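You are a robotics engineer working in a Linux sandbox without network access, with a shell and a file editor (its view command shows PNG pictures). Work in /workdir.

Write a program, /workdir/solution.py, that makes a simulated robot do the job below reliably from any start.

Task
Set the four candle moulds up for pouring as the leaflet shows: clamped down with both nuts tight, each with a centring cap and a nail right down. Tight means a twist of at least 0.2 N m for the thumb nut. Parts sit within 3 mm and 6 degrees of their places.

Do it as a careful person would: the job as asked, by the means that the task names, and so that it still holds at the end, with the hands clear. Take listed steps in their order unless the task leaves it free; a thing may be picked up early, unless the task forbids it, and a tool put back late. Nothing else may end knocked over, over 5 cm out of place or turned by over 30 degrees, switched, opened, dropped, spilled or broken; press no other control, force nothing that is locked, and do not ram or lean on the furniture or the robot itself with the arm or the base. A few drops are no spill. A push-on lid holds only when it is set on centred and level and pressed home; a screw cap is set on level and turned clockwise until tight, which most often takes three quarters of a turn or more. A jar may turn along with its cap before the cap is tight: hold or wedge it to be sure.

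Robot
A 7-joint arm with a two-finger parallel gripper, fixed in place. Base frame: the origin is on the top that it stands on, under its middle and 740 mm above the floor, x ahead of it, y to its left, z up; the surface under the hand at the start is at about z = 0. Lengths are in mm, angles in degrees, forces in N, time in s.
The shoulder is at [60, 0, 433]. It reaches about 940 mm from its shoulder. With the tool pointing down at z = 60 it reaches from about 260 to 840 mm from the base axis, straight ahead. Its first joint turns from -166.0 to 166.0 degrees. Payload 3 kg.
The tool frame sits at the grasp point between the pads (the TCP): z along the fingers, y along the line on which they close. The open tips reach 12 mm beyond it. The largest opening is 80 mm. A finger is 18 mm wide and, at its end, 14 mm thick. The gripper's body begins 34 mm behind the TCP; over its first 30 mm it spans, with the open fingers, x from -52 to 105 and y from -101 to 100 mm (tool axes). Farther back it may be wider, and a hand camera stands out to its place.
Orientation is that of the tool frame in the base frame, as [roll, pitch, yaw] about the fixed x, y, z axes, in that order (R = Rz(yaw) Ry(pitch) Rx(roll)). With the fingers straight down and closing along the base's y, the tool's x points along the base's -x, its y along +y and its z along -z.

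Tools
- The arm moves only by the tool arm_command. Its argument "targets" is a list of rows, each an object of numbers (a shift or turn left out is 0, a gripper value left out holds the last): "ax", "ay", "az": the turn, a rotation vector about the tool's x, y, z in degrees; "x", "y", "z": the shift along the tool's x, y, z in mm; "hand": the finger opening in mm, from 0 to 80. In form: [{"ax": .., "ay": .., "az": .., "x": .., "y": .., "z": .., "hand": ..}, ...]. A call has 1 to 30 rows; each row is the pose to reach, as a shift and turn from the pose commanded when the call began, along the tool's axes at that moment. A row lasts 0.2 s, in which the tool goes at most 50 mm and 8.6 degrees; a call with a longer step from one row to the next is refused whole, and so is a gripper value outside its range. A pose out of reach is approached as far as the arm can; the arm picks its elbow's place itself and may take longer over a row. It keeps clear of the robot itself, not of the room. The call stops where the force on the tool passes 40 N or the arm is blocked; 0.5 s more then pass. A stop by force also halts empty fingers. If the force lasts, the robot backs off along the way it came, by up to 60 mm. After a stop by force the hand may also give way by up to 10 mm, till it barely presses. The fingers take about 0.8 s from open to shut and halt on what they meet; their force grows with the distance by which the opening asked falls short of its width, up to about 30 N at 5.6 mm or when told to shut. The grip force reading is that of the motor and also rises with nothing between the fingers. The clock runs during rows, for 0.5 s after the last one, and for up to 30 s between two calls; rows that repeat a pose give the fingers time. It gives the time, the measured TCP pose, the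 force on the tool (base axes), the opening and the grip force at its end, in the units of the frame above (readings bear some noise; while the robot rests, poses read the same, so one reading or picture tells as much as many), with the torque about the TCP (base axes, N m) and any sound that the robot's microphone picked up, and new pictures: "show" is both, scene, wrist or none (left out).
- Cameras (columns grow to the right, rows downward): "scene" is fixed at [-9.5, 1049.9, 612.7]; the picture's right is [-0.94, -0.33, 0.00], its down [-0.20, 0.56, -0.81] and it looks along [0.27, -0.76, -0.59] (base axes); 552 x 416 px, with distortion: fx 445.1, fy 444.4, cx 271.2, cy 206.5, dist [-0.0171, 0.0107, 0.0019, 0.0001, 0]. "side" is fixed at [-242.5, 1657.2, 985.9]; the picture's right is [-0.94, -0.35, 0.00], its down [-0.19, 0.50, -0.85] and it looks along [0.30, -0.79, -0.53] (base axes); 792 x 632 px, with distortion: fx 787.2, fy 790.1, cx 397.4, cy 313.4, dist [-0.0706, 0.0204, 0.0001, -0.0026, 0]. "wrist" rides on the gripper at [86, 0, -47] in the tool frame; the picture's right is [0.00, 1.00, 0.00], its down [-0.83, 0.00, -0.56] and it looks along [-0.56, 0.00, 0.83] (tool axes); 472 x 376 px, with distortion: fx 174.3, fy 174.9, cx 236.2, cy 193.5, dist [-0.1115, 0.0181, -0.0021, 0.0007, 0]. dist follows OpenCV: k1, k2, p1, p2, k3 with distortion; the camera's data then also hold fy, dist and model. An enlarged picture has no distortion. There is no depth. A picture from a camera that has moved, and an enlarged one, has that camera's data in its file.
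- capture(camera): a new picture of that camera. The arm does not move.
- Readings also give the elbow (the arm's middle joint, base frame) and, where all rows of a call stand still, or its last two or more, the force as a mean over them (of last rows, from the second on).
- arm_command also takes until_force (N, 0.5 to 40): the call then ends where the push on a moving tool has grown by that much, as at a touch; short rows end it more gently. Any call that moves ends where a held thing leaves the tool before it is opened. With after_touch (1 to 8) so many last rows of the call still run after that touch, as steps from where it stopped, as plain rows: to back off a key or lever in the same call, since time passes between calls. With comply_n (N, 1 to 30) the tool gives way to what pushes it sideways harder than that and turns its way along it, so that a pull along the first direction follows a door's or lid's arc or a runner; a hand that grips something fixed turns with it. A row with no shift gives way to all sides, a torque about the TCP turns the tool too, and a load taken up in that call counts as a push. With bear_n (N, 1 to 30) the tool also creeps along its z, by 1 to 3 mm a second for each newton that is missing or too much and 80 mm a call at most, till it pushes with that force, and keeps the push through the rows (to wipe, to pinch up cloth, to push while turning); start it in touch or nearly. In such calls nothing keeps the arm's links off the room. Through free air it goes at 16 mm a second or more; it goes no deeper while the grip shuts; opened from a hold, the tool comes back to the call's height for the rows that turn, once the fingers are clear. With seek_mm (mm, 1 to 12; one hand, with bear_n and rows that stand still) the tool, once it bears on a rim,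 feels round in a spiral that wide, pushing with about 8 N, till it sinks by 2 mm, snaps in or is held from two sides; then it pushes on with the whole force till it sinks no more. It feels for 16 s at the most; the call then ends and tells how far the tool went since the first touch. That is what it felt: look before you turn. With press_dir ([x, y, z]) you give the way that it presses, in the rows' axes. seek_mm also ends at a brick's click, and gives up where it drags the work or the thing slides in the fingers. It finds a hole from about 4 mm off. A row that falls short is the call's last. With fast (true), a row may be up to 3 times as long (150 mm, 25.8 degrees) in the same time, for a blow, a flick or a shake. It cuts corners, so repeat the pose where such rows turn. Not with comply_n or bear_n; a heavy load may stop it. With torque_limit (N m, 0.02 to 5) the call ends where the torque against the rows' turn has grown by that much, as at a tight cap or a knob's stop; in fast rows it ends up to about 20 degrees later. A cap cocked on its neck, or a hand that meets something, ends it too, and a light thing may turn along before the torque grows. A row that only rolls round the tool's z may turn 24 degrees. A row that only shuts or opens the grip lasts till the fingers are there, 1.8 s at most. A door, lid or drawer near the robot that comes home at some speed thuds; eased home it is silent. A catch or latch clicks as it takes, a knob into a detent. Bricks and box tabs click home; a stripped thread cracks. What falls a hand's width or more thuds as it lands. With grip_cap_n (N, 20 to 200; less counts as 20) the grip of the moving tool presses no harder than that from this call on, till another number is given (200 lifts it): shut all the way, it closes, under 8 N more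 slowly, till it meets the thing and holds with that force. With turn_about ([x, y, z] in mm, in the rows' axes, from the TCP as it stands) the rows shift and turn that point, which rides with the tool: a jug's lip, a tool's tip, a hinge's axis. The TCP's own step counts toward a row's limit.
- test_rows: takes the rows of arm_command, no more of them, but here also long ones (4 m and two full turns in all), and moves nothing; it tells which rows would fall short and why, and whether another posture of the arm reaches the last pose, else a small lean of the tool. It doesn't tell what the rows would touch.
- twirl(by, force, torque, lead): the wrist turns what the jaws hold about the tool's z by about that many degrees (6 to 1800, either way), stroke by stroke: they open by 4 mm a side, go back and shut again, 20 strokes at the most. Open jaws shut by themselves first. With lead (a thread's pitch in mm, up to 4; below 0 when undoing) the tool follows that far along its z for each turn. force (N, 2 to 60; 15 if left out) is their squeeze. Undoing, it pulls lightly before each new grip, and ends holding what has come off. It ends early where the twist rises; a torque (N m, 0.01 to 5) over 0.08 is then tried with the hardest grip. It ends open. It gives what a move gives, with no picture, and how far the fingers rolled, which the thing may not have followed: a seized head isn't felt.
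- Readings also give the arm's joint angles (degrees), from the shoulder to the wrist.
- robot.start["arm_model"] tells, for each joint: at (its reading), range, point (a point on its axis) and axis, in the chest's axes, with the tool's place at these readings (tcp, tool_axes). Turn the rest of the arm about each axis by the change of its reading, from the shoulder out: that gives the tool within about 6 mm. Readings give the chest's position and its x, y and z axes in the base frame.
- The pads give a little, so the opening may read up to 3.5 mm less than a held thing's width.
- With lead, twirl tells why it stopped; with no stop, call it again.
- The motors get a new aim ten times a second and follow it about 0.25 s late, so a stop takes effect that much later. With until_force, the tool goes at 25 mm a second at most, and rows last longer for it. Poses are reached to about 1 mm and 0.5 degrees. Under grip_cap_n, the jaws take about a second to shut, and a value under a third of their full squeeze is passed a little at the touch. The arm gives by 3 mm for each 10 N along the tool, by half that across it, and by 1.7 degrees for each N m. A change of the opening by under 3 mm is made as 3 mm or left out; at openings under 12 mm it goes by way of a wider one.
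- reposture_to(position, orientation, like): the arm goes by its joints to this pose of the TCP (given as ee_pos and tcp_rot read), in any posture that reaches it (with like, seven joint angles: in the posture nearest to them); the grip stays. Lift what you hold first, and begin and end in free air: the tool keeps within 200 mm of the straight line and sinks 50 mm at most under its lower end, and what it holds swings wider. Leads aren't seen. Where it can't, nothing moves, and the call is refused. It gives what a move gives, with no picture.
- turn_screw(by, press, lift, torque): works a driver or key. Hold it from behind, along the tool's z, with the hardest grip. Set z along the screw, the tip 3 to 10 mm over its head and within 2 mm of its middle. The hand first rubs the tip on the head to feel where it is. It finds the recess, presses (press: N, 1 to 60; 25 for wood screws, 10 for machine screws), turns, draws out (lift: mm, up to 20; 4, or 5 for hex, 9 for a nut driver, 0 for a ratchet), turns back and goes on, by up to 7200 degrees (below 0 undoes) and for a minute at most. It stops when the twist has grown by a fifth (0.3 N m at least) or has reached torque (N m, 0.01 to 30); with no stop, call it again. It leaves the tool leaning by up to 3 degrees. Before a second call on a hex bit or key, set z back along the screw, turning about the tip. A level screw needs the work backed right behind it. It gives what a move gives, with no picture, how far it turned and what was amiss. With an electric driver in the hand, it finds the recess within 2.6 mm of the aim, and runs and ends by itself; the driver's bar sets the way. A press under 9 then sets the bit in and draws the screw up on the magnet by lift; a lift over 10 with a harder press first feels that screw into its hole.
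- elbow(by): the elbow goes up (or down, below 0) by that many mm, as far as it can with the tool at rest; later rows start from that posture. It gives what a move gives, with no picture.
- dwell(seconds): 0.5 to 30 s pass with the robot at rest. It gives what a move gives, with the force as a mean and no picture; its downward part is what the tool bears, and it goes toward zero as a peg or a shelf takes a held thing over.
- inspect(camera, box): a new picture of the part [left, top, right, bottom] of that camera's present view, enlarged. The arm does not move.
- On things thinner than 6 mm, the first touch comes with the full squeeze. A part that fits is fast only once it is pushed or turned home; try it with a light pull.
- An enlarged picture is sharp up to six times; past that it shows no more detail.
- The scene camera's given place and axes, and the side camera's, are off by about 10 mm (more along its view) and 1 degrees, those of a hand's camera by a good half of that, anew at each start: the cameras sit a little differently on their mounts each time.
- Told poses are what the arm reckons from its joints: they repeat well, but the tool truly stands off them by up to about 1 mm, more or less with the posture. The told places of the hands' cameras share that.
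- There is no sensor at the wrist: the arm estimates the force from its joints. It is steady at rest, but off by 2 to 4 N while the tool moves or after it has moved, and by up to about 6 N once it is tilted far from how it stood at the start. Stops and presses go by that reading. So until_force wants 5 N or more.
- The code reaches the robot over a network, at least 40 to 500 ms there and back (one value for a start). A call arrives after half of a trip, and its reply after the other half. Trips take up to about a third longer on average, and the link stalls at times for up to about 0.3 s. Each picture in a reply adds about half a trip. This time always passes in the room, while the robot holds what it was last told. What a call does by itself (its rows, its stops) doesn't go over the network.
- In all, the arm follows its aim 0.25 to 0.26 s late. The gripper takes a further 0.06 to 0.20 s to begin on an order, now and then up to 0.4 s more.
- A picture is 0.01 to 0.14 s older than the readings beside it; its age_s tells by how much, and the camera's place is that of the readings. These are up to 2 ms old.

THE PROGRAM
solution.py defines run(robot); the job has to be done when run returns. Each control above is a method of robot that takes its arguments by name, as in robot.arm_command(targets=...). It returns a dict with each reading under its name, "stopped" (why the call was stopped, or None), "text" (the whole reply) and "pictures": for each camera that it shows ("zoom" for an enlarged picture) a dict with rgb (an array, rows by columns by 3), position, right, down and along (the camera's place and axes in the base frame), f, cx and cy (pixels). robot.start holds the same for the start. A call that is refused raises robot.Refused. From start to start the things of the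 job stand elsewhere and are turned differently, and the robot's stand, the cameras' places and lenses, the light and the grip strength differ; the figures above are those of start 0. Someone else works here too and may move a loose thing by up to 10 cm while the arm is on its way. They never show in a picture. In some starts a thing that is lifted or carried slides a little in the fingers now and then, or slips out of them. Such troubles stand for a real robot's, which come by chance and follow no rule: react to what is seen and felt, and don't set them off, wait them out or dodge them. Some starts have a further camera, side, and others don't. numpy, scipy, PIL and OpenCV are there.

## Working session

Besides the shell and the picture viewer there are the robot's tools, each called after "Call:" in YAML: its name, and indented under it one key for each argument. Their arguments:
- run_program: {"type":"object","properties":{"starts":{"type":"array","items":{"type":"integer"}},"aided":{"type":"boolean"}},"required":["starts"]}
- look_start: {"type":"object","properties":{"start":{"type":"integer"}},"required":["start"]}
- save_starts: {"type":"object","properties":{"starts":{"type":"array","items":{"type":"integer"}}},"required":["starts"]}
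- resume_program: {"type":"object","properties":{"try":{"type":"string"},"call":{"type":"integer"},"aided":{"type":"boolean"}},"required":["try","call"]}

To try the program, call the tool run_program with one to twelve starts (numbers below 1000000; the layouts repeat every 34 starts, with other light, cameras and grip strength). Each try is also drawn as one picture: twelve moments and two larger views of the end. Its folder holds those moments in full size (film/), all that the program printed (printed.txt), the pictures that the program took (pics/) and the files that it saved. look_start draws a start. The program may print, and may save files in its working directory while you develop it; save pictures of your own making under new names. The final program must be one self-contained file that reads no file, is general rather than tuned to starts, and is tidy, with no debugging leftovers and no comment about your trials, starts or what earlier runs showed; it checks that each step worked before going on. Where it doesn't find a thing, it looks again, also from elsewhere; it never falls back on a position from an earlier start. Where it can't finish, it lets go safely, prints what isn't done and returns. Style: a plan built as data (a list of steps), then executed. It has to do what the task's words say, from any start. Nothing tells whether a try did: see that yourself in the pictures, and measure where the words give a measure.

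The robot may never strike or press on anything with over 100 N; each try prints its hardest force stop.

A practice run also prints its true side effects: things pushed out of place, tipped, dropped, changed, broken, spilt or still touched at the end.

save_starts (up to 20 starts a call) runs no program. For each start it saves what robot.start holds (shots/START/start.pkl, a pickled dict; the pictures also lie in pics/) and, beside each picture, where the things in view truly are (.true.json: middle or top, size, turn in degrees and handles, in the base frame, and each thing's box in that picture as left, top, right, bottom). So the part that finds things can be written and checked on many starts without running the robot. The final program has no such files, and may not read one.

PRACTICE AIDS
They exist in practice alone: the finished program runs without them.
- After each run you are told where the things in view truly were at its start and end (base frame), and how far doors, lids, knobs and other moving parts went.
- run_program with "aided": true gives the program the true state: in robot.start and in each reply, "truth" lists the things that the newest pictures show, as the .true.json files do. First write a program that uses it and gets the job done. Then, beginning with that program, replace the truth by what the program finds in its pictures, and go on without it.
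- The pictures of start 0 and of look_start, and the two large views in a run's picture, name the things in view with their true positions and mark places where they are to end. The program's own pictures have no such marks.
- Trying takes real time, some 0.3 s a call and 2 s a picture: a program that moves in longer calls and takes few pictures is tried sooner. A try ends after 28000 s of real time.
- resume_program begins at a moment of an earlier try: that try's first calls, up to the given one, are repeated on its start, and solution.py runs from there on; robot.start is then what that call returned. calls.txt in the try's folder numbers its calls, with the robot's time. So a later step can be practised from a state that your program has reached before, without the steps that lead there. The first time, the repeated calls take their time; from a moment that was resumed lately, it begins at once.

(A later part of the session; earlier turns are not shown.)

```bash
cd /workdir && ls && wc -l src/*.py && cat src/s8_job.py
```

```text
dev
my
pics
runs
shots
solution.py
src
start0
   27 src/s0_head.py
  263 src/s1_geometry.py
   92 src/s2_shapes.py
  113 src/s3_kinematics.py
  328 src/s4_vision.py
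  234 src/s5_planning.py
  132 src/s6_arm.py
  323 src/s7_bench.py
  439 src/s8_job.py
 1951 total
# ----------------------------------------------------------------------------------------- the job

HOVER = 45  # How high over a part the hand stands to look at it closely.
# The sideways shifts that are tried in turn when a part catches on the rim of its seat.
NUDGES = [(0, 0), (0, 0), (0.8, 0), (-0.8, 0), (0, 0.8), (0, -0.8), *grid((-1, 1), (-1, 1))]
CLAMP_TOP, PITCH, TWIST = 68, 1.25, 0.3
ROUND_NUT = 38  # The opening with which the fingers turn freely round a nut.
STROKES = (108, 72, 36)  # Turns that bring the pads from flat to flat of a nut's ten.


class Seat(NamedTuple):
    """Where a part belongs, in the cooling plate's frame."""

    name: str
    kind: Kind
    T: np.ndarray


def descent(T, load=None):
    """Poses on the way straight down to T."""
    height = max(aloft(T, load)[2, 3] - T[2, 3], HOVER)
    return [raised(T, by) for by in (height, height / 2 + 10, 20, 0)]


def landings(goals, load):
    """The options for lowering a load onto one of the (cost, pose) goals."""
    grip = inv(load.T)
    tools = [(cost, goal @ grip, goal) for cost, goal in goals]
    return [(cost + lean_cost(T), descent(T, load), goal) for cost, T, goal in tools
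            if is_level(T) and lean_of(T) < 85]


def attitudes(part):
    """The groups of turns with which a part may be set down: at each stage, and as it is."""
    stages = [[pitched(tilt) @ at(yaw=spin) for spin in range(0, 360, 15 if tilt else 360)]
              for tilt in part.kind.stages]
    return [*stages, [pose(part.T[:3, :3], 0)]]


class Fitter:
    """The steps of the job. Each may be run again after a setback."""

    def __init__(self, robot):
        self.arm = Arm(robot)
        self.bench, self.grasp = Bench(self.arm), None
        self.trying, self.flops = [], []  # The tool's pose in this try, and in those that failed.

    @property
    def girth(self):
        """How wide the load is when it isn't squeezed."""
        return max(self.arm.opening, self.grasp.width if self.arm.load.kind.give else 0)

    def survey(self):
        self.bench.survey()

    def reluctance(self, T):
        """A cost that makes a new try differ from those that failed."""
        return 2 * sum(norm(motion_of(inv(flop) @ T)) < 25 for flop in self.flops)

    def approach(self, options, opening, *without):
        """Brings the hand to the best of these options and gives its label, if there is any."""
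        options = [(cost + self.reluctance(poses[-1]), poses, (poses[-1:], label))
                   for cost, poses, label in options]
        _, joints, choice = self.bench.space(*without).cheapest(options, opening, self.arm.joints)
        if choice is None:
            return None
        self.trying, label = choice
        self.bench.travel(joints)
        return label

    def seat_goals(self, seat):
        yaws = (0, 180) if seat.kind.keyed else range(0, 360, 15)
        return [(drop / 10, self.bench.plate.T @ seat.T @ at(z=drop, yaw=yaw))
                for drop in seat.kind.drops for yaw in yaws]

    def free_goals(self, part, turns):
        """Poses in which a part, turned so, can be set down and taken up again."""
        space, goals = self.bench.space(part), []
        rests = [raised(part.shape.resting(turn), 3) for turn in turns]
        height, width, _ = part.kind.holds[-1]
        for spot in self.bench.free_spots(part):
            for yaw in range(0, 360, 30):
                T, cost = at(*spot, yaw) @ rests[0], 0
                if 70 < tilt_of(T) < 150:
                    again = at(*apply(T, height * UP)) @ grip_pose(12, heading(-T[:, 2]), 40)
                    option = 0, descent(again), None
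                    cost = space.cheapest([option], width + SPARE, self.arm.joints)[0]
                goals += [(cost, at(*spot, yaw) @ rest) for rest in rests if cost < np.inf]
        return goals

    def prospects(self, part):
        """Holds and goals with which to set a part down elsewhere, the most upright first."""
        *stages, as_it_is = attitudes(part)
        for turns in stages:
            if tilt_of(turns[0]) < tilt_of(part.T) + 59:
                yield square_holds, self.free_goals(part, turns)
        yield rough_holds, self.free_goals(part, as_it_is)

    def best_grasp(self, part, holds, goals, coming=()):
        """The best grasp that can bring a part to one of the goals, and the posture above it."""
        bodies, best, bound = [*self.bench.bodies(part), *coming], None, np.inf
        space = Space(bodies + self.bench.fences, self.arm.jams)
        for grasp in grasps(part, holds(part), bodies) if goals else ():
            load = part.moved(at(y=grasp.aside) @ inv(grasp.T))
            way = [*descent(grasp.T), aloft(grasp.T, load)]
            option = grasp.cost + self.reluctance(grasp.T), way, None
            cost, first, _ = space.cheapest([option], grasp.opening, self.arm.joints, bound)
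            if first is not None:
                options = [(cost + more, *rest) for more, *rest in landings(goals, load)]
                cost, last, _ = space.cheapest(options, grasp.width + SPARE, first, bound)
                if last is not None:
                    bound, best = cost - 0.05, (grasp._replace(cost=cost), first)
        return best

    def way_out(self, part, coming=()):
        """The best grasp with which to set a part down elsewhere, and the posture above it."""
        plans = (self.best_grasp(part, *prospect, coming) for prospect in self.prospects(part))
        return next(filter(None, plans), None)

    def pick(self, seat):
        """Takes up a part for this seat, or else so that it can be set down and taken anew."""
        bench, kind = self.bench, seat.kind
        in_the_way = bench.riders(bench.plate)
        for part in sorted(bench.stock(kind), key=lambda part: (
                part not in in_the_way, tilt_of(part.T) > 5, -norm(part.middle - SHOULDER))):
            plan = self.best_grasp(part, square_holds, self.seat_goals(seat)) or self.way_out(part)
            if plan:
                return self.take(part, *plan)
        raise Setback(f"no {kind.name} was found that the hand can take")

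    def take(self, part, grasp, joints):
        arm, bench, kind = self.arm, self.bench, part.kind
        self.trying = [grasp.T]
        bench.travel(joints)
        arm.set_opening(grasp.opening)
        T = bench.sight(part) @ grasp.T
        self.lower(T)
        arm.set_opening(0)
        part.T = T @ at(y=grasp.aside) @ inv(T) @ part.T
        if not grasp.least < arm.opening < grasp.width + 3:
            arm.set_opening(grasp.opening)
            raise Setback(f"the fingers didn't close on the {kind.name}")
        self.trying = []
        bench.loose.remove(part)
        arm.load, self.grasp = Part(kind, inv(T) @ part.T), grasp
        arm.rise()

    def make_room(self, kind, seats):
        """Moves aside the parts that would be hard to get at once these seats are filled."""
        coming = [Part(seat.kind, self.bench.plate.T @ seat.T) for seat in seats]
        if self.arm.load:
            self.put_down()
        if self.bench.missing(kind):
            self.bench.search(kind)
        for part in self.bench.stock(kind):
            if min(body.distance(part.skin).min() for body in coming) < 100:
                now, later = self.way_out(part), self.way_out(part, coming)
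                if now and (not later or later[0].cost > now[0].cost + 2.5):
                    self.take(part, *now)
                    self.put_down()

    def carry(self, goals):
        """Brings the load over the easiest of these goals and gives that one, if there is any."""
        return self.approach(landings(goals, self.arm.load), round(self.girth) + SPARE)

    def sight_load(self, view=None):
        """Measures how the part sits in the fingers; tells whether it is seen there."""
        arm, part = self.arm, self.arm.load.moved(self.arm.T)
        view = view or arm.look(around([part], 25))
        view.screens = view.screens[:1]
        axis, closing = part.T[:3, 2], arm.T[:3, 1]
        across = unit(np.cross(closing, axis) + 1e-9 * part.T[:3, 0])
        pads = pose(np.c_[across, np.cross(axis, across), axis], apply(arm.T, PAD_MIDDLE * UP))
        squash = pads @ np.diag([1, arm.opening / self.girth, 1, 1]) @ inv(pads)
        forms = [part, part.moved(squash)] if self.girth > arm.opening + 2 else [part]
        turn, found = 1.5 * arm.load.kind.keyed, []
        for spans, step in (([3, 0, 3, 0, 2, 0], 1.5),
                            ([12, 0, 32, 0, 50, turn], max(2, part.shape.radius / 20))):
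            fits = [locate([view], [form], pads, spans, [2, 1, 2, 1, 2, turn], (), step)
                    for form in forms]
            found.append(max(fits, key=lambda fit: fit[1]))
            if found[0][1] > SURE:
                break
        shifted = found[-1][1] > max(found[0][1] + 0.05, POSSIBLE)
        change, share = found[-1 if shifted else 0]
        if share > FAINT:
            arm.load.T = inv(arm.T) @ change @ part.T
        view.screens = arm.screens()
        return share > FAINT

    def let_go(self, place):
        """Opens the fingers, and looks how the part has come to rest at this place."""
        arm, bench = self.arm, self.bench
        part, opening = Part(arm.load.kind, place), self.girth + SPARE - 3
        arm.load, arm.clue = None, place
        arm.set_opening(opening)
        arm.lift(HOVER)
        change, share = locate([arm.look(around([part], 12))], [part], at(*part.middle),
                               [3, 3, 6, 0, 0, 0], [2, 2, 3, 2, 2, 3], bench.bodies())
        if share < SURE:
            raise Setback(f"the {part.kind.name} isn't seen where it was let go")
        bench.loose.append(bench.part_at(part.kind, change @ part.T))

    def put_down(self):
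        """Sets the load on a free spot by touch; it is turned only if it is seen in the hand."""
        arm, seen = self.arm, self.sight_load()
        part = Part(arm.load.kind, arm.T @ arm.load.T)
        for turns in attitudes(part)[0 if seen else -1:]:
            goal = self.carry(self.free_goals(part, turns))
            if goal is not None:
                if not arm.feel(raised(goal @ inv(arm.load.T), 12), 9):
                    arm.feel(raised(arm.T, -24), 6, step=2)
                self.let_go(goal)
                return
        raise Setback(f"there is no place to put the {part.kind.name} down")

    def lower(self, T):
        """Goes down to T through what should be free air."""
        if self.arm.feel(T, 9):
            self.bench.review()
            raise Setback("the hand met something on its way down")
        if norm(motion_of(inv(T) @ self.arm.T)) > 5:
            raise Setback("the arm fell short on its way down")

    def line_up(self, place, depth):
        """Brings the held part by sight close over a place on the plate; gives it as it is seen."""
        arm = self.arm
        for _ in range(3):
            goal, held = self.bench.plate.T @ place, arm.load.T
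            mouth = square(goal[:2, 3], 25, 25, [goal[2, 3] + depth - 10])
            view = arm.look(np.vstack([around([arm.load.moved(arm.T)], 12), mouth]))
            if not self.sight_load(view) or tilt_of(inv(held) @ arm.load.T) > 10:
                raise Setback(f"the {arm.load.kind.name} has shifted in the fingers")
            goal = self.bench.sight_assembly(view, goal) @ goal
            above = raised(goal @ inv(arm.load.T), depth + 18)
            if norm(motion_of(inv(arm.T) @ above)) < 4:
                break
            self.lower(above)
        return goal

    def insert(self, seat, goal):
        """Lowers the held part into its seat by touch; gives the place where it went in."""
        arm, kind, place = self.arm, seat.kind, inv(self.bench.plate.T) @ goal
        depth = seat.T[2, 3] + kind.entry - goal[2, 3]
        for nudge in NUDGES:
            goal = self.line_up(place, depth)
            tool = at(*nudge) @ goal @ inv(arm.load.T)
            self.lower(raised(tool, depth + 5))
            bottom = raised(tool, 0 if kind is NAILS else -3)
            arm.feel(bottom, 7, step=1.5)
            for _ in range(3):
                if 1.5 < arm.T[2, 3] - tool[2, 3] < depth - 2:
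                    arm.feel(bottom, 15, step=1.5)
            short = arm.T[2, 3] - tool[2, 3]
            if goal[2, 3] + short < seat.T[2, 3] + kind.drops[-1] + 2.5:
                return goal
            arm.lift(depth + 18 - short)
        raise Setback(f"the {kind.name} stopped {short:.0f} mm above its seat")

    def is_seated(self, part, seat):
        miss = inv(self.bench.plate.T @ seat.T) @ part.T
        x, y, z = apply(miss, part.shape.middle) - part.shape.middle
        turn = abs(wrapped(yaw_of(miss), 180)) * part.kind.keyed
        across, along = part.kind.leeway
        return np.hypot(x, y) < across and abs(z) < along and max(tilt_of(miss), turn) < 5

    def fit(self, seat):
        """Puts a part on its seat, after setting it down for a better grip if need be."""
        arm, bench, kind = self.arm, self.bench, seat.kind
        for _ in range(5):
            if not arm.load:
                if bench.missing(kind):
                    bench.search(kind, [bench.plate.T @ seat.T])
                for part in bench.stock(kind):
                    if self.is_seated(part, seat):
                        bench.loose.remove(part)
                        bench.fitted[seat.name] = Part(kind, bench.plate.T @ seat.T)
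                        return
                self.pick(seat)
            goal = self.carry(self.seat_goals(seat)) if self.sight_load() else None
            if goal is None:
                self.put_down()
            else:
                self.let_go(flattened(self.insert(seat, goal), seat.T[2, 3]))
        raise Setback(f"the {kind.name} won't sit in its place")

    def refit(self, seat):
        if seat.name not in self.bench.fitted:
            self.arm.clue = self.bench.plate.T @ seat.T
            self.fit(seat)

    def hover_over(self, seat, height, opening, strokes=(0,)):
        """Brings the hand over a fitted part.

        Gives the pose with the pads at that height, and the first stroke that it has room to roll.
        """
        arm, bench, part = self.arm, self.bench, self.bench.fitted[seat.name]
        poses = [part.T @ grip_pose(height, yaw) for yaw in range(0, 360, 15)]
        options = [(rank, [*descent(T), T @ at(yaw=stroke / 2), T @ at(yaw=stroke)], (T, stroke))
                   for T in poses for rank, stroke in enumerate(strokes)]
        choice = self.approach(options, opening, part)
        if choice is None:
            raise NoWay(f"the hand can't get over {seat.name}")
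        arm.set_opening(opening)
        T = bench.sight_assembly(arm.look(around([part], 35)), part.T) @ choice[0]
        self.lower(raised(T, 25))
        return T, choice[1]

    def over_nut(self, seat):
        """Brings the hand over a nut; gives its gap to the clamp plate, and a grip and stroke."""
        T, stroke = self.hover_over(seat, 14, ROUND_NUT, STROKES)
        nut = self.bench.fitted[seat.name]
        view = self.arm.look(around([nut], 8))
        change, share = locate([view], [nut], nut.T, [1.5, 1.5, 9, 0, 0, 0],
                               [0.5, 0.5, 5, 0, 0, 0], self.bench.bodies(nut))
        if share < LIKELY:
            raise Setback("the nut isn't seen on its stud")
        nut.T = raised(nut.T, change[2, 3])
        return nut.T[2, 3] - CLAMP_TOP, (change @ T, stroke)

    def turn_nut(self, grip, stroke, by, twist=TWIST):
        """Turns a nut clockwise, stroke by stroke; tells whether it put up this twist."""
        arm = self.arm
        self.lower(grip)
        for done in np.arange(0, by, stroke):
            start = grip @ at(z=PITCH * done / 360)
            if arm.move(start)["stopped"]:
                raise Setback("the hand met something as it turned back")
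            arm.set_opening(0)
            reply = arm.move(start @ at(z=PITCH * stroke / 360, yaw=stroke), torque_limit=twist)
            arm.set_opening(ROUND_NUT)
            if reply["stopped"]:
                return "torque" in reply["stopped"]
        return False

    def run_down(self, seat):
        """Turns a nut till it nearly touches; pulled tight alone it would tip the clamp plate."""
        for _ in range(8):
            gap, hold = self.over_nut(seat)
            if gap < 1.2 or (self.turn_nut(*hold, min(360 * (gap - 0.7) / PITCH, 750)) and gap < 2):
                return
        raise Setback(f"the nut is still {gap:.1f} mm over the clamp plate")

    def tighten(self, seat):
        """Turns a nut till the twist is felt, or till the hardest grip has slipped round it."""
        felt = any(self.turn_nut(*self.over_nut(seat)[1], 400) for _ in range(2))
        if self.over_nut(seat)[0] > 2:
            raise Setback("the nut is stuck" if felt else "the nut doesn't come down")

    def nip_up(self, seat):
        """Turns a nut on till the hardest grip slips, as the felt twist is only an estimate."""
        self.turn_nut(*self.over_nut(seat)[1], 100, twist=1.0)

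    def press(self, seat):
        """Pushes a nail home with the shut fingertips, and feels that its head is low enough."""
        self.refit(seat)
        T, _ = self.hover_over(seat, 109, 0)
        self.arm.feel(raised(T, -8), 12, step=2.5)
        proud = self.arm.T[2, 3] - T[2, 3]
        self.arm.lift(HOVER)
        if abs(proud) > 2:
            del self.bench.fitted[seat.name]
            raise Setback(f"the nail's head is {proud:.0f} mm off its height")

    def check(self, seats):
        """Looks at these seats from two sides, and fills again any that has lost its part."""
        bench, views = self.bench, []
        for seat in seats:
            self.refit(seat)
        for side in (-70, 70):
            bench.stand_over(bench.plate.middle, 260, side)
            views.append(self.arm.look(around(bench.assembly, 10)))
        bench.sight_assembly(views[-1], bench.plate.T)
        for seat in seats:
            part = bench.fitted[seat.name]
            if ratings(views, [part], ORIGIN[None], 1, bench.bodies(part))[0] < LIKELY:
                del bench.fitted[seat.name]
                raise Setback(f"{seat.name} isn't seen in its place")

    def give_up(self):
        """Puts down whatever is held and takes the hand away."""
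        if self.arm.load:
            with suppress(Setback):
                self.put_down()
        if self.arm.load:
            self.arm.feel(raised(self.arm.T, -self.arm.T[2, 3]), 6)
            self.let_go(self.arm.T @ self.arm.load.T)
        self.arm.rise()


def seats(kind, places, z):
    return [Seat(f"{kind.name} {k + 1}", kind, at(*place, z)) for k, place in enumerate(places)]


def build_plan(plate):
    """The job as a list of (what it is called, step, arguments), the nearest recess first."""
    recesses = sorted(RECESSES, key=lambda place: norm(apply(plate.T, (*place, 0)) - SHOULDER))
    moulds, caps, nails = (seats(kind, recesses, z) for kind, z in
                           ((MOULDS, 10), (CAPS, 71.2), (NAILS, 14)))
    clamp, nuts = Seat(CLAMPS.name, CLAMPS, at(z=62)), seats(NUTS, STUDS, 75.4)
    return [*((f"fit {seat.name}", Fitter.fit, (seat,)) for seat in moulds),
            ("check the moulds", Fitter.check, (moulds,)),
            ("clear nuts from the plate's side", Fitter.make_room, (NUTS, [clamp, *nuts])),
            ("clear caps from the plate's side", Fitter.make_room, (CAPS, [clamp, *nuts])),
            *((f"fit {seat.name}", Fitter.fit, (seat,)) for seat in [clamp, *nuts]),
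            *((f"run {seat.name} down", Fitter.run_down, (seat,)) for seat in nuts[::-1]),
            *((f"tighten {seat.name}", Fitter.tighten, (seat,)) for seat in nuts * 2),
            *((f"nip {seat.name} up", Fitter.nip_up, (seat,)) for seat in nuts),
            *((f"fit {seat.name}", Fitter.fit, (seat,)) for seat in caps + nails),
            *((f"press {seat.name} home", Fitter.press, (seat,)) for seat in nails),
            ("check the set-up", Fitter.check, (caps,))]


def attempt(fitter, name, step, arguments, tries=15):
    """Runs a step till it works; tells whether it did."""
    fitter.flops = []
    for _ in range(tries):
        fitter.trying = []
        try:
            step(fitter, *arguments)
            return True
        except Setback as setback:
            fitter.flops += fitter.trying
            print(f"{name}: {setback}")
    return False


def run(robot):
    fitter = Fitter(robot)
    if not attempt(fitter, "find the parts", Fitter.survey, ()):
        print("Not done: the kit wasn't found, so nothing is set up")
        return
    plan = build_plan(fitter.bench.plate)
    for done, entry in enumerate(plan):
        if not attempt(fitter, *entry):
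            attempt(fitter, "let go", Fitter.give_up, (), tries=2)
            print("Not done: " + ", ".join(name for name, _, _ in plan[done:]))
            return
    print("The moulds are ready for pouring.")
```

```bash
cd /workdir && cat src/s6_arm.py && cat dev/mock.py
```

```text
# --------------------------------------------------------------------------------------- the robot


class Arm:
    """The robot's controls in terms of poses in the base frame."""

    def __init__(self, robot):
        self.robot, self.reading = robot, robot.start
        pictures = robot.start["pictures"]
        self.cameras = {name: Camera(picture) for name, picture in pictures.items()}
        self.camera = self.cameras["wrist"]
        self.mount = inv(self.told) @ told_pose(pictures["wrist"])
        self.aim = self.told  # The pose that is commanded, as the robot reckons it.
        self.load = None  # The held part, posed in the tool frame.
        self.clue = self.T  # Near where a part was last lost.
        self.jams = []  # The postures in which the arm has been blocked.

    @property
    def told(self):
        rotation = Rotation.from_euler("xyz", self.reading["tcp_rot"], degrees=True)
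        return pose(rotation.as_matrix(), self.reading["ee_pos"])

    @property
    def T(self):
        return deviation(tuple(self.joints), self.camera.joint_errors) @ self.told

    @property
    def joints(self):
        return np.array(self.reading["joint angles"], float)

    @property
    def opening(self):
        return self.reading["width"]

    def call(self, control, aim=None, **arguments):
        """Calls a control; aim is the pose that it leaves commanded unless it is stopped."""
        try:
            reply = getattr(self.robot, control)(**arguments)
        except self.robot.Refused as refusal:
            raise NoWay(f"{control} was refused: {refusal}") from refusal
        if "ee_pos" in reply:
            slipped = abs(reply["width"] - self.opening) > 2 or reply["grasp_force"] < 5
            self.reading = reply
            arrived = aim is not None and norm(motion_of(inv(aim) @ self.told)) < 2.5
            self.aim = aim if arrived and not reply["stopped"] else self.told
            if "blocked" in (reply["stopped"] or "") or "robot's body" in reply["text"]:
                self.jams.append(self.joints)
            if self.load and slipped:
                self.report_slip()
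        return reply

    def report_slip(self):
        """Shuts the fingers again to learn whether a load that has slipped is still there."""
        load, self.load, self.clue = self.load, None, self.T
        self.set_opening(0)
        if self.opening < SHUT:
            raise Setback(f"the {load.kind.name} has left the fingers")
        self.load = load
        raise Setback(f"the {load.kind.name} has slipped in the fingers")

    def rows(self, steps, hand=None, **options):
        rows = [dict(zip(("x", "y", "z", "ax", "ay", "az"), map(float, step))) for step in steps]
        if hand is not None:
            rows = [dict(row, hand=float(hand)) for row in rows]
        return self.call("arm_command", self.aim @ motion(steps[-1]), targets=rows, **options)

    def move(self, T, step=20, **options):
        """Goes straight to T, by step mm a row."""
        way = motion_of(inv(self.aim) @ T @ inv(self.T) @ self.told)
        n = min(1 + int(max(norm(way[:3]) / step, norm(way[3:]) / 7)), 30)
        return self.rows([way * (k + 1) / n for k in range(n)], **options)

    def feel(self, T, force, step=5):
        """Goes slowly toward T; tells whether something was met on the way."""
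        return bool(self.move(T, step, until_force=force)["stopped"])

    def lift(self, by):
        if self.move(raised(self.T, by))["stopped"]:
            raise Setback("the hand was stopped on its way up")

    def rise(self):
        """Goes straight up to where the hand may swing."""
        by = aloft(self.T, self.load)[2, 3] - self.T[2, 3]
        if by > 3:
            self.lift(by)

    def set_opening(self, opening):
        if abs(opening - self.opening) > 1.5:
            self.rows(np.zeros((2, 6)), hand=np.clip(opening, 0, 80))

    def swing(self, joints, splits=2):
        """Goes by the joints to this posture; a short stretch that is refused is gone straight."""
        start, T = self.T, frames_of(joints)[0, 7]
        angles = Rotation.from_matrix(T[:3, :3]).as_euler("xyz", degrees=True)
        try:
            reply = self.call("reposture_to", T, position=T[:3, 3].tolist(),
                              orientation=angles.tolist(), like=joints.tolist())
        except NoWay:
            if splits:
                self.swing((self.joints + joints) / 2, splits - 1)
                return self.swing(joints, splits - 1)
            reply = self.move(T, 10)
            if reply["stopped"]:
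                self.move(start, 10)
        if reply["stopped"] or norm(motion_of(inv(T) @ self.T)) > 15:
            raise Setback(f"the arm fell short: {reply['stopped']}")

    def screens(self):
        hand = Body(Shape(30, *gripper(self.opening)), self.T)
        return [hand, self.load.moved(self.T)] if self.load else [hand]

    def glance(self, name):
        """A camera's whole picture."""
        picture = self.call("capture", camera=name)["pictures"][name]
        return View(picture, self.cameras[name], self.joints, self.screens())

    def enlarge(self, box):
        reply = self.call("inspect", camera="wrist", box=[int(v) for v in box])
        return View(reply["pictures"]["zoom"], self.camera, self.joints, self.screens())

    def box_round(self, points):
        return self.camera.box_round(apply(inv(self.T @ self.mount @ self.camera.error), points))

    def look(self, points):
        """The wrist camera's picture, enlarged to these points."""
        return self.enlarge(self.box_round(points))

    def look_closely(self, points):
        """Four overlapping pictures that together show these points."""
        low, high = np.reshape(self.box_round(points), (2, 2))
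        corners = low + grid((0, 0.4), (0, 0.4)) * (high - low)
        return [self.enlarge(np.r_[corner, corner + 0.6 * (high - low)]) for corner in corners]
from off import *
import lib,traceback
KN={'single mould':MOULDS,'centring cap':CAPS,'long nail':NAILS,'clamp plate':CLAMPS,'thumb nut':NUTS}
class R:
    class Refused(Exception):pass
    def __init__(s,k):
        s.start=pickle.load(open(f'shots/{k}/start.pkl','rb'));s.q=np.array(s.start['joint angles'],float);s.w=80;s.swings=0;s.notes=[];s.step="survey";s.deg=0
    def rep(s,**k):
        T=frames_of(s.q)[0,7];return {'ee_pos':T[:3,3],'tcp_rot':show(T)[3:],'joint angles':s.q,'width':s.w,'stopped':None,'text':'','grasp_force':20,**k}
    def reposture_to(s,like,**k): s.deg+=abs(s.q-like).max();s.q=np.array(like);s.swings+=1;s.notes+=[f"<{s.step[-7:]}:{s.q[4]:.0f}>"]*int(abs(s.q[4])>80);return s.rep()
    def arm_command(s,targets,**k):
        r=targets[-1];T=frames_of(s.q)[0,7];s.q=follow(s.q,T,T@motion([r[a] for a in('x','y','z','ax','ay','az')]))[0]
        if 'hand' in r: s.w=r['hand'] or s.next
        return s.rep()
    def twirl(s,**k):return s.rep(stopped='torque asked')
def make(k):
    r=R(k);f=Fitter(r);b=f.bench;t=json.load(open(f'shots/{k}/pics/000_scene.true.json'))['things']
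    N=[x for x in t if x['name']=='long nail'];c=np.mean([n['centre'] for n in N],0);rack=at(c[0],c[1],0,N[0]['yaw'])@at(y=46)
    Cs=[x for x in t if x['name']=='centring cap'];y=np.median([x['yaw'] for x in Cs])
    mid=np.median([apply(at(*x['centre'][:2],0,y),o) for x,o in zip(Cs,[(82,100,0),(0,100,0),(-82,100,0),(-82,5,0)])],0)
    b.boards=[Body(RACK,rack),Body(BOARD,at(*mid,y))];b.fence_off([])
    for x in t:
        if x['name']=='cooling plate':b.plate=Body(PLATE,at(*x['centre'][:2],0,x['yaw']))
        elif x['tilt']>5:b.loose.append(Part(KN[x['name']],at(*x['centre'][:2],0,yaw_of(rack)-90+(k%5-2)*5)@NUT.resting(pitched(x['tilt']))))
        else:b.loose.append(Part(KN[x['name']],at(*x['centre'][:2],x['foot_top_z'][0],x['yaw'])))
    keep=b.boards,b.fences,b.loose;b.boards,b.fences,b.loose=[],[],[]
    f.arm.lift(max(330-f.arm.T[2,3],1));n=[len(list(b.circle()))]
    b.boards,b.fences=keep[:2]
    n.append(len(list(b.tour(b.plate.T[:3,3],215,(120,0,-120)))))
    for board, sides in zip(b.boards, ((-70, 70), (70, -70))):n.append(len(list(b.tour(board.T[:3, 3], 330, sides))))
    b.loose=keep[2];r.notes+=[] if n==[3,3,2,2] else [f'SURVEY{n}']
    f.arm.look=lambda *a,**k:None;b.sight=lambda *a,**k:I;b.sight_assembly=lambda *a,**k:I;f.sight_load=lambda *a:True;f.check=lambda *a:0;lib.locate=lambda *a,**k:(I,1)
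    on=f.over_nut
    def over(seat):n=b.fitted[seat.name];n.T=flattened(n.T,68);return on(seat)
    f.over_nut=over
    return r,f
if __name__=='__main__':
  for k in map(int,sys.argv[1:]):
    r,f=make(k);o=[];t0=time.time();bg=f.best_grasp
    def best(part,holds,goals,*a):
        p=bg(part,holds,goals,*a);r.next=p and p[0].width;o.append(part.kind.name[:2]+('%d'%round(lean_of(p[0].T)) if p else 'X')+('w' if p and p[0].width>50 else '')+('s%d'%abs(p[0].aside) if p and p[0].aside else '')+('?' if a else '')+('(%.0f)'%p[0].cost if p and p[0].cost>4 else ''));return p
    f.best_grasp=best
    for name,step,a in build_plan(f.bench.plate):
        if step is Fitter.check:continue
        r.step=name
        try:step(f,*a)
        except Setback as e:
            if 'off its height' in str(e):continue
            o.append(f'FAIL {name}: {e}');break
        except Exception:o.append(traceback.format_exc()[-500:]);break
    print(k,' '.join(x for x in o if x[2:]!='0'),'|',''.join(r.notes),r.swings,int(r.deg),'%.0fs'%(time.time()-t0),flush=True)
```

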